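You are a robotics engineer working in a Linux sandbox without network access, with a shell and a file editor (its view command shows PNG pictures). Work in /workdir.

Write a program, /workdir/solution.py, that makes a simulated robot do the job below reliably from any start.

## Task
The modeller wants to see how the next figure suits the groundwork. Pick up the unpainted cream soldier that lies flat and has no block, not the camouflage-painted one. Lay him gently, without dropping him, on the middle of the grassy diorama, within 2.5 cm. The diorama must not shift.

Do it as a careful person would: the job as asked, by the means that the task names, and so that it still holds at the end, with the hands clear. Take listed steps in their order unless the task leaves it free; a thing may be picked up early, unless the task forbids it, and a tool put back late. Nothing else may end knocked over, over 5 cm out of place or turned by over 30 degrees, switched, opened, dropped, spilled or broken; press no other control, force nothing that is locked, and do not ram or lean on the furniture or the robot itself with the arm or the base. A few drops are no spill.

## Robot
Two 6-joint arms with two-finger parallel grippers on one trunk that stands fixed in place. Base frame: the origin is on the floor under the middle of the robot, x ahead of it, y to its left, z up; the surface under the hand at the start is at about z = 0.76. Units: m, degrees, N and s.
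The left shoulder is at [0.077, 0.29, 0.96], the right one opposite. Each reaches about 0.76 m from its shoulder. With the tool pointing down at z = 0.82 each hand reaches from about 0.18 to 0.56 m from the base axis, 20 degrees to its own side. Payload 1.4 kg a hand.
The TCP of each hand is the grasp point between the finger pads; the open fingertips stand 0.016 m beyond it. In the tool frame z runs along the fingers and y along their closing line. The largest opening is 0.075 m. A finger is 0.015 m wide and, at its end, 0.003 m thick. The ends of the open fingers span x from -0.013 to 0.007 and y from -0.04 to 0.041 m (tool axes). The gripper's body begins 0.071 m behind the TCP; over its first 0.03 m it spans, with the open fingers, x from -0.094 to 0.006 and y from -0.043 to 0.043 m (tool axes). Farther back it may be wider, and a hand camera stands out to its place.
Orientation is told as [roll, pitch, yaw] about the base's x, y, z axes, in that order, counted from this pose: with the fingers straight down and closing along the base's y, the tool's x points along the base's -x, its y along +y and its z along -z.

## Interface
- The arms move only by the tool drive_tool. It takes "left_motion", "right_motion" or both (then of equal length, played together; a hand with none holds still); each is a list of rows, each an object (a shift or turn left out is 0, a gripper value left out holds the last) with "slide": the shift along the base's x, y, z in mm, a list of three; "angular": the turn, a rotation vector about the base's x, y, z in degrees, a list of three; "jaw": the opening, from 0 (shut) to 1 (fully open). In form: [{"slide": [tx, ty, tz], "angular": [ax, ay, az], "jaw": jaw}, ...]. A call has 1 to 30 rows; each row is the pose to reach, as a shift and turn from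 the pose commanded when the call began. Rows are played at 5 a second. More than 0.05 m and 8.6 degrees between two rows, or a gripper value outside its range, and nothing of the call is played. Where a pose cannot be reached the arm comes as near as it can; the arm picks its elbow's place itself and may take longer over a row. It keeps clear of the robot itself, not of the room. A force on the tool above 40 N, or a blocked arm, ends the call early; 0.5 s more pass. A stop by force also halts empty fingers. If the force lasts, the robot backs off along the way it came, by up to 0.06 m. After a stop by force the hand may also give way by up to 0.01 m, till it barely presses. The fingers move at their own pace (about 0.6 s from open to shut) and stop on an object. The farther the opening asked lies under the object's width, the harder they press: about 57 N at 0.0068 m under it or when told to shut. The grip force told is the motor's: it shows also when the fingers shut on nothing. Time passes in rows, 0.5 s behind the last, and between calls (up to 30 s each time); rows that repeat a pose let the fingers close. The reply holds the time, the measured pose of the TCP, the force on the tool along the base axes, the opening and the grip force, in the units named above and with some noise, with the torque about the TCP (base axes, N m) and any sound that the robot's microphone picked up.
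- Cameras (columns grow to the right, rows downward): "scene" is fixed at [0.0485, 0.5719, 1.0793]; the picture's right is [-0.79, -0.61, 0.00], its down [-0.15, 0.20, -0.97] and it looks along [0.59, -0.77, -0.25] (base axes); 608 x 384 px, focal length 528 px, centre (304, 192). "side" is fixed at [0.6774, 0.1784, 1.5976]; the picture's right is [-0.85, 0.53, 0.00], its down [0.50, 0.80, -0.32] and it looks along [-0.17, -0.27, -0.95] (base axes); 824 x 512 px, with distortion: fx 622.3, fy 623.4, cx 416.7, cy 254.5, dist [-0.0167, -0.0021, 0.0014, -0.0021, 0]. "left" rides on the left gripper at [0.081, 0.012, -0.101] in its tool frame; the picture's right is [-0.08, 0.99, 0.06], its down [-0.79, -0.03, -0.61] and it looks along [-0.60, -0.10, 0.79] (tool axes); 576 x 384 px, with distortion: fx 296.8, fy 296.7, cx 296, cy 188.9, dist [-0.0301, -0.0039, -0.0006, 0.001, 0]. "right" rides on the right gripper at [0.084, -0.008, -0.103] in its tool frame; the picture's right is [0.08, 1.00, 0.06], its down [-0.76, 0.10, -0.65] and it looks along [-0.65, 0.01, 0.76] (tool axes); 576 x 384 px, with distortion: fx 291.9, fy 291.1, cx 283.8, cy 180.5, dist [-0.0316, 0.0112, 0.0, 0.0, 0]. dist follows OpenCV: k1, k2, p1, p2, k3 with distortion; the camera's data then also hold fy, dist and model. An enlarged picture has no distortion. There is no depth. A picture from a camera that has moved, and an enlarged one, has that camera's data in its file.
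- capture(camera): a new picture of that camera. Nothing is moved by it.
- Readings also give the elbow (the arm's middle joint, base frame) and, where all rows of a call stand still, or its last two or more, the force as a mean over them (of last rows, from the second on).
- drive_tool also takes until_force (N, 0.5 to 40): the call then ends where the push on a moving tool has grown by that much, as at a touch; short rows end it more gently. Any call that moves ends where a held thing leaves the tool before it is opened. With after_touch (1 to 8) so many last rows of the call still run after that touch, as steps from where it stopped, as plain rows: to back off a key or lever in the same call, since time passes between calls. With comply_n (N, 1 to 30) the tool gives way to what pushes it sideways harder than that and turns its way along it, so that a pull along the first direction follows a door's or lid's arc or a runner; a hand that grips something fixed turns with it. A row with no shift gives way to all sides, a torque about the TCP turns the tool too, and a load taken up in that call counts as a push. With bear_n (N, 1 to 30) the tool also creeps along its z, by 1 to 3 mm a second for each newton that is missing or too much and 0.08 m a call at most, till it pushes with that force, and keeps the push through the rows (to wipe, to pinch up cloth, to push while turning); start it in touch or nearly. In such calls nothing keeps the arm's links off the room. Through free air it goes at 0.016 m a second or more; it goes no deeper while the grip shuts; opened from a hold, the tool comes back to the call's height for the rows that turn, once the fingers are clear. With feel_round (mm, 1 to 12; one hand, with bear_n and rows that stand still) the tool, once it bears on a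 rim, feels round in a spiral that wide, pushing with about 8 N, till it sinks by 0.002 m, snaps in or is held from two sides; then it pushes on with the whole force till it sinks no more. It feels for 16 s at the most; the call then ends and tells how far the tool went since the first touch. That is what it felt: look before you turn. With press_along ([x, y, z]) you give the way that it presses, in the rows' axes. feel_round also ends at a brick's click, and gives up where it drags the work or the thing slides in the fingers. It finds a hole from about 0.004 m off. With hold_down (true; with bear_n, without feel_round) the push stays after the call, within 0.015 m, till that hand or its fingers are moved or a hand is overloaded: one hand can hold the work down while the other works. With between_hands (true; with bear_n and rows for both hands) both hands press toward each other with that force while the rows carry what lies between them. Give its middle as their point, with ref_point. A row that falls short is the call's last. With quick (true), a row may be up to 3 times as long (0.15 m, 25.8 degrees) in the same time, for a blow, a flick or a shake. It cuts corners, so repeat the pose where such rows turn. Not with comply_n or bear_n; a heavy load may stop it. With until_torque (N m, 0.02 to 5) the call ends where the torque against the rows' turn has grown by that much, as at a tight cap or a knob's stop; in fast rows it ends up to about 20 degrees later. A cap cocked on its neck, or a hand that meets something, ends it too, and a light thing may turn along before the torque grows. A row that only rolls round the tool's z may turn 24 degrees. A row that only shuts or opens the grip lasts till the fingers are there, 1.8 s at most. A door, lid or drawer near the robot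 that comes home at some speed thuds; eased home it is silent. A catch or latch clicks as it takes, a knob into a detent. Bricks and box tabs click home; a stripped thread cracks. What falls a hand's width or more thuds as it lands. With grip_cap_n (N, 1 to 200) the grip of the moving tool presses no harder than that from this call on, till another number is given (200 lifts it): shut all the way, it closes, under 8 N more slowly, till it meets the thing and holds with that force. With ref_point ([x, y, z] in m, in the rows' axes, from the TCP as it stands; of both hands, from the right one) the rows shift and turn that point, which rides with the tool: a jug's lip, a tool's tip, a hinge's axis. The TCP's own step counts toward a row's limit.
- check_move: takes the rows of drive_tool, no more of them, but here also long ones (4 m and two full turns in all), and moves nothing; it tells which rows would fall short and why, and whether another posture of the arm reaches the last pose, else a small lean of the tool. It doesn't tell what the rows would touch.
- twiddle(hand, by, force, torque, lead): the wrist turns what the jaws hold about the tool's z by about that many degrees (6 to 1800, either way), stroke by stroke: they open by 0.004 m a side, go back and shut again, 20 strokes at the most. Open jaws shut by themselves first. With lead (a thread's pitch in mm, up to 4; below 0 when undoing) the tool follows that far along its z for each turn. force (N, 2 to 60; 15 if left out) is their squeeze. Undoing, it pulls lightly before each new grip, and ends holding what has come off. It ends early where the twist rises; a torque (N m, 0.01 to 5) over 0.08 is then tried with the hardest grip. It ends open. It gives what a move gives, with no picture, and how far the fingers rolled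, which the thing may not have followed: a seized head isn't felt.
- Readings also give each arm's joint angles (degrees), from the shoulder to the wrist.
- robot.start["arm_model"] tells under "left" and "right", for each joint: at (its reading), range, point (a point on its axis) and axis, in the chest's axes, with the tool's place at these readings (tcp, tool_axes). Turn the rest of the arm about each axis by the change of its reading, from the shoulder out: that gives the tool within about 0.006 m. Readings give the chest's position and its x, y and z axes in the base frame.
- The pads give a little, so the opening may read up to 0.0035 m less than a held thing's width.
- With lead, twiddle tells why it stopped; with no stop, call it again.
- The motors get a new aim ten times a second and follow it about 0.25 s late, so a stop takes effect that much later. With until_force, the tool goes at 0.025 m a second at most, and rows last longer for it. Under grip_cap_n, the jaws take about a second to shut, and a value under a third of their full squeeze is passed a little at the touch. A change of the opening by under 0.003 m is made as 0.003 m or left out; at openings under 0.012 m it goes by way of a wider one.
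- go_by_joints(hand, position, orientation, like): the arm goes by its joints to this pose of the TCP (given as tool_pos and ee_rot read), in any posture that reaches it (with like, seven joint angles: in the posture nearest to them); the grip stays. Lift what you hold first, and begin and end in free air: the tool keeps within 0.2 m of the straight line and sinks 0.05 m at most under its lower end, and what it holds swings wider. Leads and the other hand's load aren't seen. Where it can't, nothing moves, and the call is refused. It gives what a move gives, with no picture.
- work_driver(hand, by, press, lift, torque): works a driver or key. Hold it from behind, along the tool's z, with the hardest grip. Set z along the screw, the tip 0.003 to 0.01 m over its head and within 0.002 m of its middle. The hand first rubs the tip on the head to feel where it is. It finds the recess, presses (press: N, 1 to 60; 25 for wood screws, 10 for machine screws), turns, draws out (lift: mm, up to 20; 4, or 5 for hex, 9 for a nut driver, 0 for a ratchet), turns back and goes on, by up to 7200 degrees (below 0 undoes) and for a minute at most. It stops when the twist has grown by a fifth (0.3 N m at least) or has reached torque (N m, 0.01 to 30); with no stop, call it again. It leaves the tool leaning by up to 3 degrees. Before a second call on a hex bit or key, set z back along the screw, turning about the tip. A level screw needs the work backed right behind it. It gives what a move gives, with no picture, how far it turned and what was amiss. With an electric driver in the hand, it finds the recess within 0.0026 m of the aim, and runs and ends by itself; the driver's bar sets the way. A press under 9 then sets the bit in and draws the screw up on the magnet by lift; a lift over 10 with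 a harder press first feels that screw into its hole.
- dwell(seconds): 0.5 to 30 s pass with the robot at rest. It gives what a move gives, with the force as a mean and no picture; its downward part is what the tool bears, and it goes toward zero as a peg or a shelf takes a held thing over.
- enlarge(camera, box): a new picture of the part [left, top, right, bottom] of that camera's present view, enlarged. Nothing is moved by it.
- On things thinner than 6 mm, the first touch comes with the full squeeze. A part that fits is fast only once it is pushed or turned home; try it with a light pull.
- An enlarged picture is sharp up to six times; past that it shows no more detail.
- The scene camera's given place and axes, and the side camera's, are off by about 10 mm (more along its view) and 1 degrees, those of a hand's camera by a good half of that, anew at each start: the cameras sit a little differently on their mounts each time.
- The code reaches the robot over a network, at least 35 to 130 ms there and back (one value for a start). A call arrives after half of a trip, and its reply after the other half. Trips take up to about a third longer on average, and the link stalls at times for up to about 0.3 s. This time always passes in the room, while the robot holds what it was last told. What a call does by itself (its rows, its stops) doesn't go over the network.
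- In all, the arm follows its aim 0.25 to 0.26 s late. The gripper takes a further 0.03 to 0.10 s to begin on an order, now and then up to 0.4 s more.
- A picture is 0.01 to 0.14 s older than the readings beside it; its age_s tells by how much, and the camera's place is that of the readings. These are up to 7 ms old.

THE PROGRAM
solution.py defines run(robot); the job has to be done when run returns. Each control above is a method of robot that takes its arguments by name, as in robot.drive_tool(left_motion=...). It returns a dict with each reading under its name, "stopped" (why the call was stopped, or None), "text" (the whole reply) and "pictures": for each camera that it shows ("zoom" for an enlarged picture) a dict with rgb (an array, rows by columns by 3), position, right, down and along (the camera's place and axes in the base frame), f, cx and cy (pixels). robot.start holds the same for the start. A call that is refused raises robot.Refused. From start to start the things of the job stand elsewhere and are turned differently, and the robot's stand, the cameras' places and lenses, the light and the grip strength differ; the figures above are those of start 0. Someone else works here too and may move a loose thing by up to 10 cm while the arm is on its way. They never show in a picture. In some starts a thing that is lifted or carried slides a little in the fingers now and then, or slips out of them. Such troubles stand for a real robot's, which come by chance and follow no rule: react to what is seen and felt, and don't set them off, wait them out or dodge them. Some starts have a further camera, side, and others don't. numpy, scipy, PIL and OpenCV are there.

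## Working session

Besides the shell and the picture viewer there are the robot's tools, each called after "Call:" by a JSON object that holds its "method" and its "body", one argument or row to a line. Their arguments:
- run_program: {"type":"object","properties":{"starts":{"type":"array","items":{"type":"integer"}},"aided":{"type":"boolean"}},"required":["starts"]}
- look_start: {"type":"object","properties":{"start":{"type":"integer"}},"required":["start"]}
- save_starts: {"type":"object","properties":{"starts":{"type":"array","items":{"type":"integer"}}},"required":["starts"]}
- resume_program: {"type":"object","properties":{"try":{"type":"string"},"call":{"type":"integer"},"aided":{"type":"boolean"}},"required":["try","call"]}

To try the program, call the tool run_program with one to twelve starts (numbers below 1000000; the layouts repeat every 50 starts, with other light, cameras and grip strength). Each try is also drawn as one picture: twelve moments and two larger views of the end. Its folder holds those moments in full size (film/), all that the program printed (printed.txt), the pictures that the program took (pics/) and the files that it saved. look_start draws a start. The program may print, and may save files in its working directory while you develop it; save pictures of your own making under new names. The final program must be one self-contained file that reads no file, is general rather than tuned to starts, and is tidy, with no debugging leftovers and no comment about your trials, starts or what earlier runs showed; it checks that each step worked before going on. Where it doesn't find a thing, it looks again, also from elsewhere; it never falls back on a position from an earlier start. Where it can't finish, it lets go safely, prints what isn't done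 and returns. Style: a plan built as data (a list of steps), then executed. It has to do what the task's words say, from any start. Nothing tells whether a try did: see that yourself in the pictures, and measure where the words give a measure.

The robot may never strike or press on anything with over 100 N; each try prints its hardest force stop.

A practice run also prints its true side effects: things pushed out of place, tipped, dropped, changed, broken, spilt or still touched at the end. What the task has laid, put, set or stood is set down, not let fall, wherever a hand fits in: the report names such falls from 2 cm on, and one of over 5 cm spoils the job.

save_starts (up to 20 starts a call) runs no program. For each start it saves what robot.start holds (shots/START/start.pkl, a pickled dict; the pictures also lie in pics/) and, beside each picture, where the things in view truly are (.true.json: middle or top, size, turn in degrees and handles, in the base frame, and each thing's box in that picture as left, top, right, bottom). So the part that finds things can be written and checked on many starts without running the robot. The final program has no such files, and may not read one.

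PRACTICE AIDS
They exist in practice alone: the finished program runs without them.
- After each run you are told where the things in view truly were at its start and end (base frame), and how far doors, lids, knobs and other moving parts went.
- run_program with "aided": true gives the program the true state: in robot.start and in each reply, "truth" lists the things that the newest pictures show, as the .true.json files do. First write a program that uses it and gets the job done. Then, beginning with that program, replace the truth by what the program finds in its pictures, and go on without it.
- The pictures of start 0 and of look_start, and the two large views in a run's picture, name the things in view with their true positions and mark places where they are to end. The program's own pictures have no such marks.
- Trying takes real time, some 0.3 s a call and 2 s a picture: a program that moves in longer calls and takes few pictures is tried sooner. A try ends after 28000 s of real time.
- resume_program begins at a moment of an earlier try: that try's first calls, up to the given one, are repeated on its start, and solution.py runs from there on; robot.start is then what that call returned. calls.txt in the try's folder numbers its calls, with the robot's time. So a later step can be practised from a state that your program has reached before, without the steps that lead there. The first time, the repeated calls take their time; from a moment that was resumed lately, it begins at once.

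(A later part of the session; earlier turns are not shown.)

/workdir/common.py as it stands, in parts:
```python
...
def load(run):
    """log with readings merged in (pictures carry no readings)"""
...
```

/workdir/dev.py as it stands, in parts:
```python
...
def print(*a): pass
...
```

```bash
cd /workdir && cat src/c_find.py src/d_soldier.py
```

```text
@dataclass
class Diorama:
    middle: np.ndarray
    yaw: float
    size: tuple = DIORAMA_SIZE

    def depth(self, points):
        """How far inside the outline the points lie; below zero outside."""
        away = points - self.middle
        along, across = np.abs(away @ towards(self.yaw)), np.abs(away @ towards(self.yaw + 90))
        return np.minimum(self.size[0] / 2 - along, self.size[1] / 2 - across)


def ramp(values, low, high):
    return np.clip((values - low) / (high - low), 0, 1)


def grass_evidence(image):
    """From +1 for mottled ochre to -1 for anything else; dark ruts and the dark rim count as neither."""
    colour = np.log(cv2.GaussianBlur(image.astype(np.float32), (0, 0), 0.7) + 8)
    red, green, blue = cv2.split(colour)
    ochre = ramp(red - green, 0.02, 0.12) * ramp(green - blue, 0.25, 0.45)
    mottled = ramp(np.sqrt(np.abs(cv2.cornerMinEigenVal(red, 5))), 0.012, 0.028)
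    grass = ochre * mottled
    if not (grass > 0.5).any():
        return -np.ones_like(grass)
    lit = ramp(green - np.median(green[grass > 0.5]), -0.5, -0.2)
    return np.maximum(lit, ramp(green - red, 0.1, 0.3)) * (2 * grass - 1)


def find_diorama(view, height):
    """The grassy rectangle in a view, or None."""
    step = 0.002
    grid = level_grid(WORK_AREA[0] - 0.04, WORK_AREA[1] + 0.04, height + RIM_HEIGHT, step / 2)
    image, shown = view.from_above(grid)
    grid, shown = grid[::2, ::2], shown[::2, ::2]
    evidence = grass_evidence(cv2.pyrDown(image)) * shown
    patch = level_grid([-0.18, -0.18], [0.181, 0.181], 0, step)
    fits = []
    for yaw in range(0, 180, 6):
        depth = Diorama(np.zeros(3), yaw).depth(patch)
        outline = 2 * ramp(depth, -0.004, 0.004) - ramp(depth, -0.022, -0.018) - 0.6 * ramp(depth, 0.018, 0.022)
        match = cv2.filter2D(evidence, -1, outline, borderType=cv2.BORDER_CONSTANT)
        fits.append((match.max(), *(grid.reshape(-1, 3)[match.argmax(), :2] / step), yaw, 0, 0))

    def placed(values):
        return Diorama(np.r_[values[:2] * step, height + GRASS_HEIGHT], values[2], DIORAMA_SIZE + values[3:] * step)

    def misfit(values):
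        covered = ramp(placed(values).depth(grid[shown]), -0.003, 0.003)
        return covered @ (0.5 - np.maximum(evidence[shown], 0)) + 0.3 * values[3:] @ values[3:]

    guess = np.array(max(fits)[1:])
    diorama = placed(optimize.minimize(misfit, guess, method="Nelder-Mead", options=simplex(guess, [2] * 5)).x)
    diorama.scale = np.mean(diorama.size / np.array(DIORAMA_SIZE)) #DBG
    depth = diorama.depth(grid)
    inside, around = depth > 0, (depth < 0) & (depth > -0.02)
    if shown[inside].mean() < 0.5:
        return None
    diorama.stats = (shown[inside].mean(), evidence[inside & shown].mean(), evidence[around & shown].mean()); diorama.dbg = (cv2.pyrDown(image), evidence, depth) #DBG
    return diorama if evidence[inside & shown].mean() > 0.25 and evidence[around & shown].mean() < -0.2 else None


def simplex(guess, steps):
    return {"initial_simplex": np.vstack([guess, guess + np.diag(steps)]), "xatol": 0.1, "fatol": np.inf}


@dataclass
class Soldier:
    hips: np.ndarray        # on the surface under him
    yaw: float              # from feet to head
    face: int               # 1 on his back, -1 on his front
    size: float = 1.0
    likeness: float = 0.0

    @property
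    def axes(self):
        return self.size * np.array([towards(self.yaw), self.face * towards(self.yaw + 90), UP])

    @property
    def middle(self):
        return self.hips - 0.003 * self.axes[1]


def soldier_shape(places):
    """His outline on places given in his own axes, and the weights of him and his near surroundings."""
    outside = np.inf
    for start, end, radius in STROKES:
        stroke, away = np.subtract(end, start), 1000 * places[..., :2] - start
        along = np.clip(away @ stroke / (stroke @ stroke), 0, 1)
        outside = np.minimum(outside, np.linalg.norm(away - along[..., None] * stroke, axis=-1) - radius)
    return ramp(-outside, -1, 1), ramp(-outside, -11, -7)


def soldier_cues(image, view):
    """Three layers: warmth (sets him off from the towel), paleness (from all else), and 1 where it may be cream."""
    red, green, blue = cv2.split(np.log(image.astype(np.float32) + 20))
    white = np.log(np.percentile(view.rgb.min(axis=2), 99) + 20)
    cream = (blue > white - 0.8) & (np.abs(red - blue - 0.25) < 0.4) & (np.abs(green - (red + blue) / 2) < 0.17)
    return np.dstack([(red - blue) / 0.012, (blue - white) / 0.08, cream]).astype(np.float32)


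def soldier_guesses(view, bench, low, high, count):
    """The spots of that area that look most like the soldier."""
    step = 0.0018
    grid = level_grid(low, high, bench.height, step / 2)
    grid[..., 2] = bench.ground(grid)[0] + BODY_HEIGHT
    image, shown = view.from_above(grid)
    grid, shown = grid[::2, ::2], shown[::2, ::2, None].astype(np.float32)
    cues = soldier_cues(cv2.pyrDown(image), view) * shown
    patch = level_grid([-0.045, -0.045], [0.0451, 0.0451], 0, step)
    poses = [(yaw, face) for yaw in range(-180, 180, 15) for face in (1, -1)]

    def averages(kernel, *layers):
        seen, *sums = (np.atleast_3d(cv2.filter2D(layer, -1, kernel / kernel.sum(), borderType=cv2.BORDER_CONSTANT))
                       for layer in (shown, *layers))
        return [values / np.maximum(seen, 0.01) * (seen > 0.6) for values in sums]

    fits = []
    for pose in poses:
        shape, weights = soldier_shape(patch @ Soldier(np.zeros(3), *pose).axes.T)
        (inside,), (mean, square) = averages(shape, cues), averages(weights, cues[..., :2], cues[..., :2] ** 2)
        contrast = (inside[..., :2] - mean) / np.sqrt(np.abs(square - mean ** 2) + 1) * (square > 0)
        fits.append(contrast.max(axis=2) * ramp(inside[..., 2], 0.4, 0.6))
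    best, pose = np.max(fits, axis=0), np.argmax(fits, axis=0)
    peaks = zip(*np.nonzero((best > 0.5) & (best == ndimage.maximum_filter(best, 25))))
    return [Soldier(grid[at] - BODY_HEIGHT * UP, *poses[pose[at]], likeness=best[at])
            for at in sorted(peaks, key=lambda at: -best[at])[:count]]


def fit_soldier(view, guess):
    """The outline that fits best near the guess; its likeness is zero unless it shows and is filled with cream."""
    step = 0.0008
    grid = level_grid(guess.hips - 0.06, guess.hips + 0.06, guess.hips[2] + BODY_HEIGHT, step / 2)
    image, shown = view.from_above(grid)
    layers = np.dstack([soldier_cues(cv2.pyrDown(image), view), shown[::2, ::2]])
    places = level_grid([-0.042, -0.032], [0.042, 0.021], 0, step)
    shape, weights = (values.ravel() for values in soldier_shape(places))

    def placed(values, yaw, face):
        soldier = Soldier(guess.hips + np.r_[values[:2], 0] * 0.002, yaw + 4 * values[2], face,
                          1 + 0.15 * np.tanh(values[3] / 4))
        pixels = ((places @ soldier.axes + soldier.hips - grid[0, 0])[..., :2] / step).astype(np.float32)
        *cues, cream, seen = cv2.remap(layers, pixels, None, cv2.INTER_LINEAR).reshape(-1, 4).T
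        spread = np.cov([shape, *cues], aweights=weights * (seen > 0.99) + 1e-9)
        likeness = np.max(spread[0, 1:] / np.sqrt((spread[0, 0] + 1e-6) * (spread.diagonal()[1:] + 1)))
        soldier.likeness = likeness * (np.average(cream * seen, weights=shape) > 0.65)
        soldier.dbg = cv2.remap(cv2.pyrDown(image), pixels, None, cv2.INTER_LINEAR), shape.reshape(places.shape[:2]), np.average(cream * seen, weights=shape), likeness #DBG
        return -likeness, soldier

    def fitted(*pose):
        return placed(optimize.minimize(lambda values: placed(values, *pose)[0], np.zeros(4), method="Nelder-Mead",
                                        options=simplex(np.zeros(4), np.ones(4))).x, *pose)[1]

    return most_alike(fitted(guess.yaw + about, face) for about in (0, 180) for face in (1, -1))


def most_alike(soldiers):
    return max(soldiers, key=lambda soldier: soldier.likeness)
```

```bash
cd /workdir && cat src/e_route.py src/f_hand.py
```

```text
@dataclass
class Route:
    hand: str
    lean: float             # for both ends, so that he is laid as flat as he was taken
    grip_yaw: float
    spot: np.ndarray        # where he is laid, from the diorama's middle
    lay_yaw: float


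def strain(elbow):
    lack = np.maximum(EASY_ELBOW - elbow, 0)
    return 0.03 * lack * (lack + 10)


def reach_costs(bench, hand, places, yaws):
    """A table over LEANS and the places: the arm's strain when it hovers there, infinite if it cannot."""
    places = places * [1, 1, 0] + np.outer(np.full(len(yaws), bench.height + HOVER_HEIGHT), UP)
    postures = [bench.solve(hand, places, tool_axes(yaws, lean)) for lean in LEANS]
    return np.array([np.where(reached, strain(joints[:, 2]), np.inf) for joints, reached in postures])


def middle_spots(bench, hand):
    """The middle as a spot, the hand's yaw there, and a table of costs that grow as its reach falls short."""
    short = np.array([0, 8, 16, 24, 32])
    yaw = heading(bench.diorama.middle - bench.arms[hand].points[0])
    places = bench.diorama.middle - np.outer(short / 1000, towards(yaw))
    costs = reach_costs(bench, hand, places, np.full(len(places), yaw))
    costs[:, 1:] = np.maximum(costs[:, 1:], strain(LEAST_ELBOW) + short[1:])
    return np.zeros((1, 3)), [yaw], costs.min(axis=1, keepdims=True)


def relay_spots(bench, hand):
    """The same for spots on the grass from which the other hand can take him on to the middle."""
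    middle, turns = bench.diorama.middle, np.arange(-40.0, 41.0, 10.0)
    grid = level_grid([-0.12, -0.12], [0.121, 0.121], 0, 0.03).reshape(-1, 3)
    grid = grid[bench.diorama.depth(middle + grid) > 0.035]
    spots, yaws = np.repeat(grid, len(turns), axis=0), np.tile(turns, len(grid))
    onward = LEAN_COSTS[:, None] + middle_spots(bench, OTHER[hand])[2]
    onward = (onward + reach_costs(bench, OTHER[hand], middle + spots, yaws)).min(axis=0)
    return spots, yaws, reach_costs(bench, hand, middle + spots, yaws) + onward


def choose_route(bench, hands, soldier):
    """The easiest way to the middle with one hand; failing that, to a spot that both hands reach."""
    across = [(about + skew, 0.03 * skew ** 2) for about in (0, 180) for skew in range(-40, 41, 10)]
    lengthwise = [(about + skew, 40 + abs(skew)) for about in (-90, 90) for skew in (-10, 0, 10)]
    turns, awkward = np.array(across + lengthwise).T
    grip_yaws = soldier.yaw + turns
    grips = {hand: reach_costs(bench, hand, soldier.hips, grip_yaws) + awkward for hand in hands}
    for spots_of in (middle_spots, relay_spots):
        routes = []
        for hand in hands:
            spots, yaws, lays = spots_of(bench, hand)
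            routes += [(cost + grip.min() + lay.min(),
                        Route(hand, lean, grip_yaws[grip.argmin()], spots[lay.argmin()], yaws[lay.argmin()]))
                       for lean, cost, grip, lay in zip(LEANS, LEAN_COSTS, grips[hand], lays)]
        cost, route = min(routes, key=lambda option: option[0])
        if np.isfinite(cost):
            return route
    return None


class Hand:
    """Moves one hand and takes its pictures."""

    def __init__(self, robot, name):
        self.robot, self.name, self.arm = robot, name, Arm(robot.start, name)
        self.reading = robot.start
        self.command = read_pose(robot.start, name)
        self.camera_offset = None

    @property
    def joints(self):
        return read_joints(self.reading, self.name)

    @property
    def opening(self):
        return self.reading[self.name + "_opening"]

    @property
    def holding(self):
        return self.opening > 0.003 and self.reading[self.name + "_finger_force"] > GRIP_FORCE / 3

    def tip(self, bench):
        """Where the fingertips truly are."""
        return read_pose(self.reading, self.name)[0] + bench.hand_twist(self.name, self.joints)[3:]

    def short_of(self, point, distance):
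        return point - distance * towards(heading(point - self.arm.points[0]))

    def drive(self, poses, jaw=None):
        """Command these fingertip poses, a row each."""
        origin, source = self.command
        rows = [{"slide": (1000 * (tip - origin - (axes - source) @ TIP)).tolist(),
                 "angular": np.degrees(turn_between(axes, source)).tolist(),
                 **({} if jaw is None else {"jaw": min(1.0, float(jaw) / FULL_OPENING)})} for tip, axes in poses]
        self.reading = self.robot.drive_tool(**{self.name + "_motion": rows}, grip_cap_n=GRIP_FORCE)
        self.command = poses[-1]
        trouble = self.reading["stopped"] or ("out of reach" in self.reading["text"] and "a pose was out of reach")
        if trouble:
            self.command = read_pose(self.reading, self.name)
            raise StepFailed(trouble)

    def set_opening(self, opening):
        self.drive([self.command] * 6, opening)

    def move(self, bench, tip, axes, pace=0.018):
        """Ease along a straight line to a true pose, or as far out as the arm gets, leading each joint by its friction."""
        for short in np.arange(0, 0.08, 0.002):
            goal = bench.solve(self.name, self.short_of(tip, short), axes)[0]
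            if goal[2] > LEAST_ELBOW:
                break
        lowest = min(tip[2] - 0.004, bench.height + 0.1)
        tip, axes, _ = self.arm.forward(goal)
        if tip[2] + bench.hand_twist(self.name, goal)[5] < lowest:
            raise StepFailed("the arm cannot take that pose")
        here, tool = read_pose(self.reading, self.name)
        shift, swing = tip - here, turn_between(axes, tool)
        way = max(np.linalg.norm(shift), 0.3 * np.linalg.norm(swing), 0.006 * np.abs(goal - self.joints).max())
        share = (1 - np.cos(np.linspace(0, np.pi, int(np.clip(way / pace + 2, 6, 30)))))[:, None] / 2
        path = self.arm.solve(here + share * shift, turn(share * swing) @ tool, LEAST_ELBOW - 10)[0]
        lead = np.clip(self.arm.solve(*self.command, LEAST_ELBOW - 10)[0] - path[0], -FRICTION, FRICTION)
        poses = []
        for before, joints in zip(path, path[1:]):
            lead = np.clip(lead + 3 * (joints - before), -FRICTION, FRICTION)
            poses.append(self.arm.forward(joints + lead)[:2])
        self.drive(poses + poses[-1:])
        here, tool = read_pose(self.reading, self.name)
        print("   moved", self.name, len(poses), ((here - tip) * 1000).round(1), self.joints) #DBG
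        if np.linalg.norm(here - tip) > 0.025:
            self.drive(poses[::-1])
            raise StepFailed("the hand was held up on its way")
        # The robot does not tell its commanded pose, so a part of each miss is put down to that.
        self.command = self.command[0] + 0.35 * (here - tip), turn(0.35 * turn_between(tool, axes)) @ self.command[1]

    def move_to(self, bench, pose):
        self.move(bench, np.array(pose[:3]), tool_axes(*pose[3:]))

    def rise(self, bench, height):
        twist = bench.hand_twist(self.name, self.joints)
        axes = turn(twist[:3]) @ read_pose(self.reading, self.name)[1]
        self.move(bench, np.r_[self.tip(bench)[:2], height], axes, pace=0.008)

    def sink(self, bench, low, high):
        """Creep down till the fingertips stand between two heights, and up again if a jerk took them past."""
        log = [] #DBG
        for _ in range(120):
            height = self.tip(bench)[2]
            log.append(round(1000 * (height - high), 1)) #DBG
            if low < height < high:
                print("sink", log, "elbow", self.joints[2]) #DBG
                return
            if height > high and read_pose(self.reading, self.name)[0][2] - self.command[0][2] > 0.017:
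                print("sink", log, "elbow", self.joints[2]) #DBG
                raise StepFailed("the fingers met something on their way down")
            step = np.clip(0.4 * (height - high) - 0.001, 0.0006, 0.005) if height > low else -0.0015
            self.drive([(self.command[0] - step * UP, self.command[1])])
        print("sink", log, "elbow", self.joints[2]) #DBG
        raise StepFailed("the fingers do not come to rest at the right height")

    def picture(self, box=None):
        rows, columns, _ = self.robot.start["pictures"][self.name]["rgb"].shape
        reply = self.robot.enlarge(camera=self.name, box=box or [0, 0, columns, rows])
        return {**self.reading, "pictures": reply["pictures"]}

    def view(self, box=None):
        return View(self.picture(box), self.name, self.camera_offset)

    def zoom(self, wide, point, radius):
        """An enlarged view round a point of a wide view from the same pose."""
        size = np.array(wide.rgb.shape[1::-1])
        half = size / 2 * np.clip(2 * wide.matrix[0, 0] * radius / np.linalg.norm(point - wide.position) / size[0], 0.17, 1)
        centre = np.clip(wide.pixels(point), half, size - half)
        view = self.view(np.r_[centre - half, centre + half].round().astype(int).tolist())
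        view.set_twist(wide.twist)
        return view
```

```bash
cd /workdir && cat src/g_job.py; cat debug_tail.py; cat rep.py
```

```text
class Job:
    """The steps of the job. Each raises StepFailed unless it has its result."""

    def __init__(self, robot):
        self.hands = {name: Hand(robot, name) for name in HANDS}
        self.arms = {name: hand.arm for name, hand in self.hands.items()}
        self.bench = Bench(self.arms)
        self.lookout = 0
        self.overviews = []
        self.soldier = self.route = self.hand = None
        self.hang = 0.0             # how far the held soldier reaches below TIP
        self.laid = False

    def calibrate(self):
        for spots in BARE_SPOTS:
            for name, hand in self.hands.items():
                if hand.camera_offset is None:
                    hand.move_to(self.bench, spots[name])
                    pictures = []
                    for opening in (0, FULL_OPENING):
                        hand.set_opening(opening)
                        pictures.append(hand.picture(FINGER_BOX))
                    hand.camera_offset = camera_offset(name, *pictures)
                    print("offset", name, hand.camera_offset) #DBG
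        if any(hand.camera_offset is None for hand in self.hands.values()):
            raise StepFailed("a camera does not show its fingertips")

    def not_seen(self, what):
        """The failure for a thing that does not show; the next survey is made from elsewhere."""
        self.lookout = (self.lookout + 1) % len(LOOKOUTS)
        return StepFailed(f"{what} is not to be seen from here")

    def survey(self):
        for name, pose in LOOKOUTS[self.lookout].items():
            self.hands[name].move_to(self.bench, pose)
        self.bench = Bench(self.arms)
        self.overviews = [self.hands[name].view() for name in ("left", "right")]
        if sum(self.bench.add(view) for view in self.overviews) < LEAST_TIES:
            raise self.not_seen("the bench")
        print("survey ties", sum(len(t[1]) for t in self.bench.ties)) #DBG

    def find_diorama(self):
        for wide in self.overviews:
            diorama = find_diorama(wide, self.bench.height)
            if diorama:
                self.bench.pin_diorama(diorama, wide)
                self.bench.add(self.hands[wide.hand].zoom(wide, diorama.middle, 0.22))
                self.bench.pin_diorama(find_diorama(wide, self.bench.height) or self.bench.diorama, wide)
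                print("diorama", wide.hand, self.bench.diorama, np.round(diorama.stats, 2)) #DBG
                return
        raise self.not_seen("the diorama")

    def find_soldier(self):
        guesses = [(fit_soldier(wide, guess), wide) for wide in self.overviews
                   for guess in soldier_guesses(wide, self.bench, *WORK_AREA, 6)]
        for guess, wide in sorted(guesses, key=lambda option: -option[0].likeness)[:5]:
            close = self.hands[wide.hand].zoom(wide, guess.hips, 0.12)
            soldier = fit_soldier(close, guess)
            print("guess", wide.hand, guess, soldier.likeness) #DBG
            if soldier.likeness > LIKENESS:
                self.bench.add(close)
                self.soldier = fit_soldier(close, soldier)
                return
        raise self.not_seen("the cream soldier")

    def choose(self):
        self.route = choose_route(self.bench, HANDS, self.soldier)
        print(self.route) #DBG
        if self.route is None:
            raise StepFailed("no hand reaches from the soldier to the diorama")
        self.hand, idle = self.hands[self.route.hand], self.hands[OTHER[self.route.hand]]
        side = SIDE[idle.name]
        idle.move_to(self.bench, (0.30, 0.30 * side, 1.07, -30 * side, 25))

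    def sight_soldier(self):
        """Find him again from close by, near where he was."""
        view = self.hand.view()
        if self.bench.add(view) < LEAST_TIES:
            raise StepFailed("the close view does not match the survey")
        hips = self.soldier.hips
        guesses = soldier_guesses(view, self.bench, hips - 0.07, hips + 0.07, 2)
        guesses.append(replace(self.soldier, hips=np.r_[hips[:2], self.bench.ground(hips)[0]]))
        soldier = most_alike(fit_soldier(view, guess) for guess in guesses)
        print("sight", soldier, "tip", self.hand.tip(self.bench)) #DBG
        if (soldier.likeness < LIKENESS - 0.05 or level_distance(soldier.hips, hips) > 0.025
                or abs(towards(soldier.yaw + 90) @ towards(self.soldier.yaw)) > 0.25):
            raise StepFailed("the soldier is no longer where he was")
        self.soldier = soldier

    def stop_short(self, place, yaw, height):
        """Halt before a place with a steep hand: from there the bench looks much as it did in the survey."""
        tip = np.r_[self.hand.short_of(place, 0.055)[:2], self.bench.height + height]
        self.hand.move(self.bench, tip, tool_axes(yaw, LEANS[0]), pace=0.010)

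    def grip_pose(self):
        return (self.hand.short_of(self.soldier.hips, DRIFT + 0.001) + HOVER_HEIGHT * UP,
                tool_axes(self.route.grip_yaw, self.route.lean))

    def settle_grip(self):
        """Choose the way anew from the close views, and open the fingers as far as there is room beside him."""
        self.route = choose_route(self.bench, [self.hand.name], self.soldier) or self.route
        print(self.route) #DBG
        room = abs(self.bench.diorama.depth(self.soldier.hips))
        skew = towards(self.route.grip_yaw) @ towards(self.soldier.yaw + 90)
        self.hand.set_opening(np.clip(room + 0.002, 0.025, 0.036) + 0.05 * skew ** 2)

    def look_closely(self):
        self.stop_short(self.soldier.hips, self.route.grip_yaw, 2 * HOVER_HEIGHT)
        self.sight_soldier()
        self.settle_grip()

    def approach(self):
        for tolerance in (0.002, 0.0025, 0.003, 0.005):
            if not self.bench.solve(self.hand.name, *self.grip_pose())[1]:
                self.settle_grip()
            self.hand.move(self.bench, *self.grip_pose(), pace=0.008)
            self.sight_soldier()
            tip, axes = self.grip_pose()
            miss = tip - self.hand.tip(self.bench)
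            if abs(miss @ axes[:, 1]) < tolerance and level_distance(miss, 0) < 2.5 * tolerance:
                return
        raise StepFailed("the fingers do not come over the soldier")

    def grip(self):
        surface = self.bench.resting_height(self.soldier.hips)
        self.hand.sink(self.bench, *(surface + GRIP_HEIGHTS))
        self.laid = False
        self.hand.set_opening(0)
        self.hang = self.hand.tip(self.bench)[2] - surface
        print("grip", self.hand.opening, self.hand.reading[self.hand.name + "_finger_force"], (1000 * (self.hand.tip(self.bench) - self.soldier.hips)).round(1)) #DBG
        if not self.hand.holding or self.hand.opening < 0.009:
            raise StepFailed("the fingers do not hold him by his sides")

    def still_held(self):
        if not self.hand.holding:
            raise StepFailed("the soldier has slipped out of the fingers")

    def lift(self):
        self.hand.rise(self.bench, self.bench.height + HOVER_HEIGHT)
        self.still_held()

    def lay_pose(self):
        """Where the hand hovers for his middle to come down on the spot, leaning a little more to reach a far one."""
        laid = replace(self.soldier, yaw=self.soldier.yaw + self.route.lay_yaw - self.route.grip_yaw)
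        hips = self.bench.diorama.middle + self.route.spot + laid.hips - laid.middle
        for short in np.arange(0, 0.03, 0.003):
            for lean in self.route.lean + np.array([0, 2, 4]):
                pose = (np.r_[self.hand.short_of(hips, DRIFT + short)[:2], self.bench.height + HOVER_HEIGHT],
                        tool_axes(self.route.lay_yaw, lean))
                if self.bench.solve(self.hand.name, *pose)[1]:
                    print("   lay pose short", short, "lean", lean) #DBG
                    return pose
        raise StepFailed("the hand does not reach the spot")

    def carry(self):
        self.stop_short(self.lay_pose()[0], self.route.lay_yaw, HOVER_HEIGHT + 0.004)
        self.still_held()
        if self.bench.add(self.hand.view()) < LEAST_TIES:
            raise StepFailed("the view over the diorama does not match the survey")

    def aim(self):
        for tolerance in (0.006, 0.008, 0.015):
            self.hand.move(self.bench, *self.lay_pose(), pace=0.008)
            self.still_held()
            self.bench.add(self.hand.view())
            print("over", (1000 * (self.hand.tip(self.bench) - self.lay_pose()[0])).round(1), self.hand.opening) #DBG
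            if level_distance(self.hand.tip(self.bench), self.lay_pose()[0]) < tolerance:
                return
        raise StepFailed("the hand does not come over the spot")

    def lay(self):
        rest = self.bench.resting_height(self.hand.tip(self.bench)) + self.hang
        try:
            self.hand.sink(self.bench, -np.inf, rest + 0.001)
            self.still_held()
        except StepFailed:
            if self.hand.tip(self.bench)[2] > rest + 0.005:      # any lower, and he is lying already
                raise
        self.hand.set_opening(self.hand.opening + 0.02)
        if self.hand.holding:
            raise StepFailed("the fingers did not open")
        self.laid = True

    def withdraw(self):
        if self.hand.tip(self.bench)[2] < self.bench.height + 0.07:
            self.hand.rise(self.bench, self.bench.height + 0.08)
        self.hand.move_to(self.bench, LOOKOUTS[self.lookout][self.hand.name])
        self.hand.set_opening(FULL_OPENING)
        self.hand = None

    def check(self):
        off = level_distance(self.soldier.middle, self.bench.diorama.middle)
        if off > ON_THE_MIDDLE or not self.laid:
            raise StepFailed(f"he is {off * 100:.1f} cm from the middle and has yet to be laid on it")
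        print(f"The soldier lies {off * 100:.1f} cm from the middle of the diorama.")

    def let_go(self):
        """Set down whatever is held where it is, and take the hand away."""
        if self.hand and self.hand.holding:
            self.lay()
        if self.hand:
            self.withdraw()


@dataclass
class Step:
    name: str
    action: Callable
    again_from: str = "survey the bench"      # where the plan goes on if this step fails


def build_plan(job):
    return [
        Step("match the cameras to the fingertips", job.calibrate, "match the cameras to the fingertips"),
        Step("survey the bench", job.survey),
        Step("find the diorama", job.find_diorama),
        Step("find the cream soldier", job.find_soldier),
        Step("choose the hand and its way", job.choose),
        Step("look at him from close by", job.look_closely),
        Step("bring the fingers over him", job.approach),
        Step("grip him at the hips", job.grip),
        Step("lift him", job.lift),
        Step("carry him over the diorama", job.carry, "survey the result"),
        Step("bring him over the middle", job.aim, "survey the result"),
        Step("lay him down", job.lay),
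        Step("take the hand away", job.withdraw, "survey the result"),
        Step("survey the result", job.survey, "survey the result"),
        Step("find the diorama again", job.find_diorama, "survey the result"),
        Step("find the soldier again", job.find_soldier, "survey the result"),
        Step("see him lie on the middle", job.check, "choose the hand and its way"),
    ]


def run(robot):
    job = Job(robot)
    plan = build_plan(job)
    names = [step.name for step in plan]

    def worked(step):
        try:
            print("--", step.name) #DBG
            step.action()
        except (StepFailed, robot.Refused) as trouble:
            print(f"Could not yet {step.name}: {trouble}.")
            return False
        return True

    at = setbacks = 0
    while at < len(plan) and setbacks < PATIENCE:
        if worked(plan[at]):
            at += 1
        else:
            worked(Step("let go", job.let_go))
            at, setbacks = names.index(plan[at].again_from), setbacks + 1
    if at < len(plan):
        print("Not done: " + "; ".join(names[at:]) + ".")


import builtins, pickle, time, traceback
np.set_printoptions(suppress=True, linewidth=250, precision=4, legacy='1.25')
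_lines = []
def print(*a):
    s = ' '.join(str(x) for x in a); _lines.append(s)
    if ECHO: builtins.print(s)
ECHO = False
class Recorder:
    def __init__(s, robot):
        s.robot, s.start, s.Refused, s.calls = robot, robot.start, robot.Refused, []
        s.T = {t['name']: t for t in robot.start.get('truth', [])}
    def __getattr__(s, name):
        def call(**kw):
            r = getattr(s.robot, name)(**kw); s.calls.append((name, kw, r))
            for t in r.get('truth', []):
                o = s.T.get(t['name'])
                if o and 'centre' in t and np.linalg.norm(np.subtract(t['centre'], o['centre'])) > .0005:
                    print('   TRUTH', len(s.calls), t['name'], t['centre'], t.get('yaw'), t.get('tilt'), 'by', np.subtract(t['centre'], o['centre']))
                s.T[t['name']] = t
            return r
        return call
_run = run
def run(robot):
    r = Recorder(robot); t = time.process_time()
    try: _run(r)
    except Exception: print('CRASH', traceback.format_exc())
    finally:
        pickle.dump((r.start, r.calls), open('calls.pkl', 'wb')); open('out.txt', 'w').write('\n'.join(_lines) + '\n')
        builtins.print('\n'.join(l[:110] if not l.startswith('CRASH') else l for l in _lines if l.startswith(('Could', 'Not', 'The', 'CRASH'))), 'cpu %.0f' % (time.process_time() - t))
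import sys,glob,re,pickle,numpy as np
np.set_printoptions(suppress=True,linewidth=220,precision=1)
for d in sorted(glob.glob(f'runs/{sys.argv[1]}_start*')):
    L=open(d+'/out.txt').read(); st,C=pickle.load(open(d+'/calls.pkl','rb'))
    print(d[5:],[f'{h[0]}{l}/{g}' for h,l,g in re.findall(r"hand='(\w+)', lean=(\d+), grip_yaw=(-?\d+)",L)],'like',[x[:4] for x in re.findall(r'sight .*likeness=([\d.]+)',L)],'grip',re.findall(r'\ngrip ([\d.]+) [\d.]+ (.*)',L),'overs',L.count('\nover'),end=' ')
    for g,l in re.findall(r'\nsink (\[.*\]) elbow (\d+)',L): g=eval(g); print('s(n%d min%s end%s e%s)'%(len(g),min(g),g[-1],l),end=' ')
    if 'truth' in st:
        T={t['name']:t for t in st['truth']}; T0=dict(T); held=False
        for n,kw,r in C:
            old=dict(T); T.update({t['name']:t for t in r.get('truth',[])})
            for k in T: T0.setdefault(k,T[k])
            if n=='drive_tool':
                h='left' if 'left_motion' in kw else 'right'; now=r[h+'_opening']>.003 and r[h+'_finger_force']>5
                if held and not now: print('release',1000*np.subtract(T['unpainted figurine']['centre'],old['unpainted figurine']['centre']),end=' ')
                held=now
        print('off',1000*np.subtract(T['unpainted figurine']['centre'],T['grassy diorama']['centre'])[:2],'moved',{k:(1000*np.subtract(T[k]['centre'],T0[k]['centre'])).round().tolist() for k in T if k!='unpainted figurine' and 'centre' in T[k] and np.abs(np.subtract(T[k]['centre'],T0[k]['centre'])).max()>(.0005 if 'dio' in k else .0015)},end='')
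    print()
```

```bash
cd /workdir && cat grip_tail.py; cat t_gx.py; cat slip_tail.py; cat ed.py; cat t_grips.py
```

```text
def _run(robot):
    global GRIP_FORCE
    job = Job(robot); L = []
    for step in build_plan(job)[:6]: step.action()
    h, b = job.hand, job.bench; rng = np.random.default_rng(int(abs(robot.start['left_tool_pos'][0]) * 1e6) + int(1e4 * robot.start['right_tool_pos'][2]))
    pose = job.grip_pose; nv, nt, wide = len(b.views), len(b.ties), h.opening
    def state(): return dict(fig=robot.T['unpainted figurine'], towel=robot.T.get('blue paper towel'), open=h.opening, force=h.reading[h.name + '_finger_force'], off=1000 * (h.tip(b) - job.soldier.hips) @ job.soldier.axes.T / job.soldier.size)
    def shut():
        try: h.set_opening(0)
        except StepFailed as e: print('Could', e)
    try:
        for k in range(15):
            along, across, GRIP_FORCE = ALONGS[k % len(ALONGS)], rng.uniform(*ACROSS), int(rng.choice(FORCES))
            job.grip_pose = lambda: (pose()[0] + np.array([along, across, 0]) @ job.soldier.axes / 1000, pose()[1])
            job.approach()
            z = rng.uniform(.0032, .0046); h.sink(b, b.height + .0024, b.height + z)
            r = dict(along=along, cap=GRIP_FORCE, lean=job.route.lean, before=state()); L.append(r)
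            shut(); r['shut'] = state()
            GRIP_FORCE = 15
            h.set_opening(wide); r['after'] = state()
            if np.diff(r['after']['fig']['foot_top_z'])[0] > .018: break
            h.rise(b, b.height + HOVER_HEIGHT)
            last = b.views[-1]; b.views = b.views[:nv] + [last]; b.ties = [t for t in b.ties if t[0] in b.views and t[2] in b.views]
            job.soldier.yaw += r['after']['fig']['yaw'] - r['before']['fig']['yaw']; job.route.grip_yaw += r['after']['fig']['yaw'] - r['before']['fig']['yaw']
    except StepFailed as e: print('Could', e)
    finally: pickle.dump(L, open('grips.pkl', 'wb')); print('The count', len(L))
ALONGS, ACROSS, FORCES = (8, 5, 11), (-1.5, 2), (6, 15)
import sys,glob,pickle,numpy as np
R=[]
for d in sorted(sum([glob.glob(f'runs/{a}_*/grips.pkl') for a in sys.argv[1:]],[])):
    for r in pickle.load(open(d,'rb')):
        if 'after' not in r: continue
        a,b,c=r['before'],r['shut'],r['after']; th=lambda s:1000*np.diff(s['fig']['foot_top_z'])[0]
        k=[k for k in (a['towel'] or {}) if 'corner' in k]; tw=1000*np.abs(np.subtract(a['towel'][k[0]],b['towel'][k[0]])).max() if k else -1
        R.append((*a['off'],b['off'][2],d[14:18].strip('/'),r['lean'],r['cap'],1000*b['open'],b['force'],th(b),'SIDE' if th(c)>18 else '','T%d'%tw if tw>1.5 else ''))
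for k,r in enumerate(sorted(R)): print('%5.1f %4.1f z%3.1f>%3.1f %s l%d c%2d: w%4.1f F%2.0f h%2.0f %4s%2s'%r,end='|' if k%3<2 else '\n')

_drive = Hand.drive; _S = {'done': False}
def drive(self, poses, jaw=None):
    """Practice only: lose him once on the way, to test the recovery."""
    if not _S['done'] and self.holding and jaw is None and np.linalg.norm(poses[-1][0] - poses[0][0]) > .08:
        _S['done'] = True
        rng = np.random.default_rng(int(abs(self.robot.start['left_tool_pos'][0]) * 1e6))
        _drive(self, poses[:int(len(poses) * rng.uniform(.25, .8))])
        self.set_opening(.03); self.set_opening(0)
        raise StepFailed('practice slip')
    _drive(self, poses, jaw)
Hand.drive = drive
PATIENCE = 7
def sub(p,*pairs):
    s=open(p).read()
    for a,b in pairs:
        assert s.count(a)==1,(p,a,s.count(a)); s=s.replace(a,b)
    open(p,'w').write(s)
def span(p,a,b,new):
    s=open(p).read(); i=s.index(a); j=s.index(b,i); open(p,'w').write(s[:i]+new+s[j:])
import sys,glob,re
from common import *; from dev import *
R=[]
for d in sorted(sum([glob.glob(f'runs/{a}_*') for a in sys.argv[1:]],[])):
    L=open(d+'/out.txt').read(); st,C=pickle.load(open(d+'/calls.pkl','rb')); prev=None; G=[]
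    for n,kw,r in C:
        if n!='drive_tool': continue
        h='left' if 'left_motion' in kw else 'right'; rows=kw[h+'_motion']
        if rows[0].get('jaw')==0 and r[h+'_tool_pos'][2]<.87 and len(pr)==1: G.append((h,prev,r))
        prev=r; pr=rows
    M=re.findall(r'sight Soldier.*yaw=(\S+), face=(\S+), size=(\S+), likeness=(\S+)\).*\n-- grip(?:.*\n)+?grip (\S+) (\S+) \[(.*)\]',L)
    for (h,a,b),m in zip(G,M):
        if float(m[3])<.75: continue
        yaw=float(m[0]); off=np.array(m[6].split(),float); mv=1000*(read_pose(b,h)[0]-read_pose(a,h)[0]); off0=off-mv; ax=read_pose(a,h)[1]
        R.append((float(m[4])*1000,d[5:8]+'_'+d[14:],h[0],np.degrees(np.arccos(-ax[2,2])),heading(ax[:,1])-90-yaw,off0@towards(yaw),off0@towards(yaw+90),off0[2],off[2],float(m[5])))
for k,r in enumerate(sorted(R)): print('%4.1f %-8s %s ln%2.0f sk%3.0f al%5.1f ac%5.1f z%4.1f>%3.1f F%2.0f'%r,end=' | ' if k%2==0 else '\n')
```

```bash
cd /workdir && python t_gx.py 020; python t_gx.py 021
```

```text
-15.3  1.5 z4.7>4.9 414 l39 c 7: w 8.1 F 0 h11       |-15.0  2.2 z5.5>2.5 432 l42 c15: w11.2 F14 h10       |-13.3  2.2 z5.4>4.9 434 l42 c15: w 7.4 F 1 h10       
-13.3  1.5 z5.9>6.3 428 l32 c15: w 7.5 F 0 h11       |-11.6  2.6 z3.3>3.3 410 l32 c 7: w11.2 F20 h15       |-11.3  2.3 z4.7>5.0 410 l32 c 7: w 7.3 F 0 h 9       
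-10.9  2.1 z3.3>3.5 428 l32 c15: w11.9 F13 h16       | -8.5  1.9 z5.9>5.2 428 l32 c15: w 7.1 F 0 h11       | -6.4  4.0 z4.3>3.7 410 l32 c 7: w10.6 F 7 h12       
 -6.4  0.4 z5.3>6.2 410 l32 c15: w 8.9 F 0 h11       | -5.5  3.0 z4.4>3.0 434 l42 c 7: w11.2 F 5 h10       | -5.5  3.5 z4.7>1.8 432 l42 c15: w 8.1 F 0 h28 SIDE  
 -3.5  5.5 z5.7>5.8 414 l39 c15: w 9.0 F 0 h18 SIDE  | -2.0  1.8 z5.6>5.0 410 l32 c 7: w 9.9 F 4 h11       |  0.2  1.9 z4.9>2.2 428 l32 c15: w14.6 F11 h16     T3
  2.3  2.7 z3.6>2.6 428 l32 c 7: w13.3 F 8 h14       |  3.9  0.9 z5.1>4.6 410 l32 c15: w 9.6 F10 h11       |  4.7  1.6 z4.9>4.7 434 l42 c 7: w 9.0 F25 h13       
  5.1 -1.0 z4.9>4.1 410 l32 c 7: w 9.9 F 7 h22       |  5.7  0.6 z5.5>6.0 432 l42 c15: w 8.4 F31 h 9       |  6.3  2.1 z5.3>6.8 410 l32 c 7: w 6.6 F 0 h13       
  7.0  2.9 z4.7>3.8 414 l39 c15: w12.0 F14 h10       |  7.1  2.0 z5.8>4.5 434 l42 c15: w 9.3 F31 h14       |  8.1  3.2 z5.3>3.1 410 l32 c 7: w12.5 F 8 h 9       
  8.3  3.3 z5.1>2.8 428 l32 c 7: w12.2 F 9 h10       |  0.4  4.2 z2.4>2.9 403 l36 c15: w13.7 F14 h11       |  1.0  2.6 z2.9>6.8 403 l36 c15: w 0.0 F40 h12       |  1.7  2.8 z3.5>0.3 429 l36 c15: w14.3 F11 h11       
  3.1 -0.8 z2.4>1.0 425 l39 c15: w13.9 F13 h12       |  3.7  1.6 z2.6>2.8 408 l28 c 6: w13.9 F 6 h11       |  4.0  0.4 z3.4>3.3 412 l39 c 6: w10.6 F21 h18       
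  4.1 -0.6 z2.4>1.0 429 l36 c 6: w14.5 F 6 h12       |  4.3 -1.7 z2.9>2.7 408 l28 c 6: w13.7 F 7 h11       |  4.4  1.3 z2.7>5.0 425 l39 c 6: w10.0 F21 h12       
  4.5 -2.1 z4.0>2.2 412 l39 c 6: w13.8 F 6 h11       |  4.6  2.4 z3.1>5.1 425 l39 c 6: w10.7 F21 h19       |  4.7  0.1 z3.2>2.7 412 l39 c 6: w14.1 F 7 h11       
  4.9  1.4 z4.0>2.4 425 l39 c 6: w15.1 F 8 h12       |  5.1  1.0 z3.3>2.2 412 l39 c 6: w13.8 F 6 h11       |  5.1  2.5 z2.6>3.1 429 l36 c 6: w13.9 F 6 h10       
  5.3  1.7 z3.4>3.5 425 l39 c15: w13.9 F14 h12       |  5.3  2.1 z4.1>1.8 425 l39 c15: w13.8 F15 h10       |  5.4 -0.1 z3.1>5.1 403 l36 c15: w10.9 F26 h18       
  5.6 -1.1 z4.3>2.9 429 l36 c 6: w13.0 F10 h11       |  5.7  1.7 z2.7>2.5 429 l36 c15: w13.2 F14 h11       |  5.7 -2.9 z3.2>2.1 408 l28 c15: w13.7 F16 h18       
  5.9 -0.7 z3.7>1.9 425 l39 c 6: w13.9 F 5 h10       |  6.0  0.2 z3.7>1.9 412 l39 c 6: w13.8 F 6 h11       |  6.2  2.0 z3.1>0.7 403 l36 c15: w14.9 F11 h12       
  6.3  2.4 z3.1>1.9 429 l36 c15: w13.2 F12 h11       |  6.8 -0.5 z3.0>2.5 412 l39 c 6: w13.4 F 7 h11       |  6.8 -0.8 z2.9>1.2 425 l39 c15: w13.7 F10 h10       
  7.1  1.8 z3.9>2.1 412 l39 c15: w13.8 F10 h11       |  7.3 -0.7 z3.6>2.9 408 l28 c 6: w13.4 F 6 h19       |  8.3 -0.5 z3.8>3.0 403 l36 c 6: w10.6 F 7 h11     T2
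  8.5  1.4 z3.6>2.2 425 l39 c15: w13.8 F10 h11       |  8.6  2.4 z4.6>5.3 408 l28 c 6: w12.7 F 4 h20 SIDET3|  8.7  0.9 z3.9>3.0 429 l36 c15: w12.6 F12 h15       
  8.8  1.6 z2.6>1.2 429 l36 c15: w13.9 F10 h11       |  9.0  2.2 z3.0>2.3 412 l39 c 6: w12.8 F 6 h11       |  9.0 -1.6 z3.0>0.8 403 l36 c15: w14.9 F10 h12       
  9.0 -1.3 z3.3>2.3 408 l28 c 6: w13.2 F 6 h12       |  9.0 -0.3 z2.4>2.4 412 l39 c15: w12.2 F14 h17       |  9.2  1.7 z3.0>1.8 425 l39 c15: w13.7 F10 h11       
  9.2  1.5 z3.8>0.8 425 l39 c15: w13.5 F15 h12       |  9.2 -0.3 z3.1>2.3 403 l36 c 6: w13.9 F10 h14       |  9.4 -4.2 z3.0>2.3 425 l39 c15: w12.9 F14 h12       
  9.5 -1.3 z3.5>0.5 403 l36 c15: w14.9 F11 h13       |  9.5  0.6 z3.3>2.1 412 l39 c15: w11.8 F10 h20       |  9.8 -1.5 z4.1>2.0 425 l39 c 6: w12.7 F 8 h15       
 10.0 -0.6 z3.8>2.3 403 l36 c 6: w13.2 F 7 h14     T2| 10.1 -0.7 z3.0>2.4 403 l36 c 6: w13.5 F 7 h13       | 10.1  1.4 z2.6>2.7 429 l36 c15: w12.6 F11 h18       
 10.2  0.3 z3.0>1.9 412 l39 c 6: w12.8 F 6 h11       | 10.2 -1.5 z3.8>3.9 429 l36 c 6: w13.0 F 6 h20       | 10.2  0.4 z3.0>1.9 403 l36 c 6: w13.9 F 6 h12       
 10.9 -2.5 z3.5>2.9 408 l28 c 6: w12.5 F 9 h16       | 10.9  0.1 z3.3>3.3 408 l28 c 6: w12.5 F10 h21       | 11.0 -0.3 z4.2>5.1 408 l28 c 6: w12.5 F 9 h24     T2
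 11.2  0.0 z3.1>1.2 429 l36 c15: w12.6 F12 h17       | 11.2 -1.4 z3.3>2.7 429 l36 c15: w12.2 F12 h13       | 11.3 -1.2 z3.1>3.0 425 l39 c 6: w12.7 F 4 h10       
 11.4 -3.1 z3.9>4.3 429 l36 c 6: w12.0 F 4 h17       | 11.5 -0.7 z3.9>1.1 429 l36 c 6: w12.6 F 5 h11       | 11.5 -1.3 z2.5>2.6 429 l36 c 6: w13.4 F 7 h15       
 11.5  1.7 z3.5>3.0 412 l39 c 6: w12.5 F 9 h11       | 12.0 -1.7 z3.1>1.7 403 l36 c 6: w13.7 F 5 h12       | 12.0 -1.1 z3.7>0.9 403 l36 c15: w13.8 F14 h11       
 12.1  0.5 z4.3>1.0 403 l36 c 6: w14.7 F 6 h12       | 12.2  1.6 z3.6>4.0 412 l39 c15: w10.9 F12 h15       | 12.3  0.9 z2.7>0.7 403 l36 c 6: w13.7 F 4 h12       
 12.4 -2.5 z3.5>1.8 425 l39 c15: w12.9 F15 h11       | 13.3  1.7 z3.3>2.5 412 l39 c15: w12.8 F12 h16       | 13.8 -0.6 z3.0>2.0 412 l39 c 6: w12.8 F10 h14       
```

```bash
cd /workdir && python t_grips.py 016 017 018 019; echo; python - <<'E'
import glob,pickle,numpy as np
for d in sorted(glob.glob('runs/02[01]_*/grips.pkl')):
    L=pickle.load(open(d,'rb'))
    print(d,[round(r['before']['off'][0]-r['along'],1) for r in L])
E
```

```text
 5.9 019_410  r ln34 sk -0 al  1.4 ac -2.3 z 4.7>4.7 F18 |  6.5 019_428  r ln34 sk  1 al -2.7 ac -1.3 z 4.9>2.5 F30
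 9.6 018_434  r ln45 sk  0 al -1.2 ac -0.2 z 3.6>3.8 F14 | 10.1 018_414  r ln38 sk  1 al  0.4 ac -0.7 z 4.9>3.0 F10
10.1 018_416  r ln45 sk  3 al -1.2 ac -1.1 z 4.9>4.9 F12 | 11.2 018_420  r ln31 sk  2 al  0.5 ac  0.2 z 4.6>4.3 F17
11.5 018_432  l ln42 sk-11 al -3.6 ac  0.3 z 4.6>3.5 F15 | 11.8 019_402  l ln26 sk  2 al -0.8 ac  0.1 z 6.5>5.3 F14
11.9 019_406  r ln29 sk -1 al  1.3 ac -1.9 z 4.6>3.8 F15 | 12.3 019_418  r ln37 sk -1 al  2.8 ac -0.7 z 4.6>3.4 F15
12.5 019_404  r ln37 sk  3 al  1.3 ac -1.6 z 4.9>5.0 F15 | 12.5 019_418  r ln34 sk -1 al  1.0 ac -1.3 z 6.4>4.2 F16
12.9 018_1000 r ln43 sk 12 al -4.2 ac -0.3 z 5.0>3.5 F16 | 13.0 018_6030 l ln41 sk -7 al  1.5 ac -1.4 z 3.7>1.9 F15
13.2 018_7037 l ln38 sk -9 al  0.4 ac  0.4 z 4.3>1.8 F13 | 13.3 018_405  r ln44 sk  1 al  1.4 ac  0.2 z 3.5>2.9 F14
13.6 019_422  r ln30 sk -1 al  0.8 ac -1.4 z 4.9>3.9 F12 | 13.7 019_408  r ln28 sk  3 al -0.2 ac  0.5 z 3.9>2.3 F16
13.7 019_408  r ln29 sk  3 al  1.6 ac -1.2 z 4.2>3.2 F10 | 14.3 018_439  r ln28 sk  4 al -0.7 ac  0.6 z 4.9>2.8 F12
14.9 019_402  l ln35 sk -8 al -0.2 ac -0.1 z 3.8>2.7 F12 | 
runs/020_start410/grips.pkl [np.float64(0.4), np.float64(-1.7), np.float64(0.6), np.float64(-0.1), np.float64(0.0), np.float64(0.7), np.float64(0.1), np.float64(0.6), np.float64(1.1), np.float64(-4.0)]
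runs/020_start414/grips.pkl [np.float64(-3.3), np.float64(-1.0), np.float64(3.5)]
runs/020_start420/grips.pkl [np.float64(-0.7)]
runs/020_start428/grips.pkl [np.float64(-1.3), np.float64(0.3), np.float64(-1.5), np.float64(-3.8), np.float64(4.3), np.float64(1.1)]
runs/020_start432/grips.pkl [np.float64(-3.0), np.float64(-2.3), np.float64(1.5)]
runs/020_start434/grips.pkl [np.float64(-1.3), np.float64(-0.9), np.float64(1.5), np.float64(0.7)]
runs/021_start403/grips.pkl [np.float64(-2.6), np.float64(1.2), np.float64(1.3), np.float64(2.0), np.float64(5.1), np.float64(1.0), np.float64(-7.0), np.float64(-4.6), np.float64(-0.8), np.float64(1.2), np.float64(4.0), np.float64(1.1), np.float64(1.5), np.float64(3.3), np.float64(1.0)]
runs/021_start408/grips.pkl [np.float64(1.0), np.float64(-1.3), np.float64(-0.1), np.float64(2.9), np.float64(-0.7), np.float64(0.0), np.float64(-2.3), np.float64(2.3), np.float64(-2.4)]
runs/021_start412/grips.pkl [np.float64(2.2), np.float64(1.0), np.float64(0.5), np.float64(1.0), np.float64(-0.5), np.float64(2.3), np.float64(-0.9), np.float64(-1.0), np.float64(-2.0), np.float64(1.5), np.float64(-0.3), np.float64(2.8), np.float64(-2.9), np.float64(1.8), np.float64(1.2)]
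runs/021_start425/grips.pkl [np.float64(-3.4), np.float64(0.3), np.float64(-2.5), np.float64(-3.6), np.float64(0.3), np.float64(-1.2), np.float64(-3.1), np.float64(0.9), np.float64(-1.6), np.float64(1.2), np.float64(1.8), np.float64(-1.8), np.float64(3.3), np.float64(-1.9), np.float64(1.4)]
runs/021_start429/grips.pkl [np.float64(3.5), np.float64(3.7), np.float64(-0.8), np.float64(3.4), np.float64(0.7), np.float64(-0.9), np.float64(-2.9), np.float64(0.6), np.float64(0.2), np.float64(-1.7), np.float64(-0.9), np.float64(0.2), np.float64(0.8), np.float64(-3.3), np.float64(0.5)]
```

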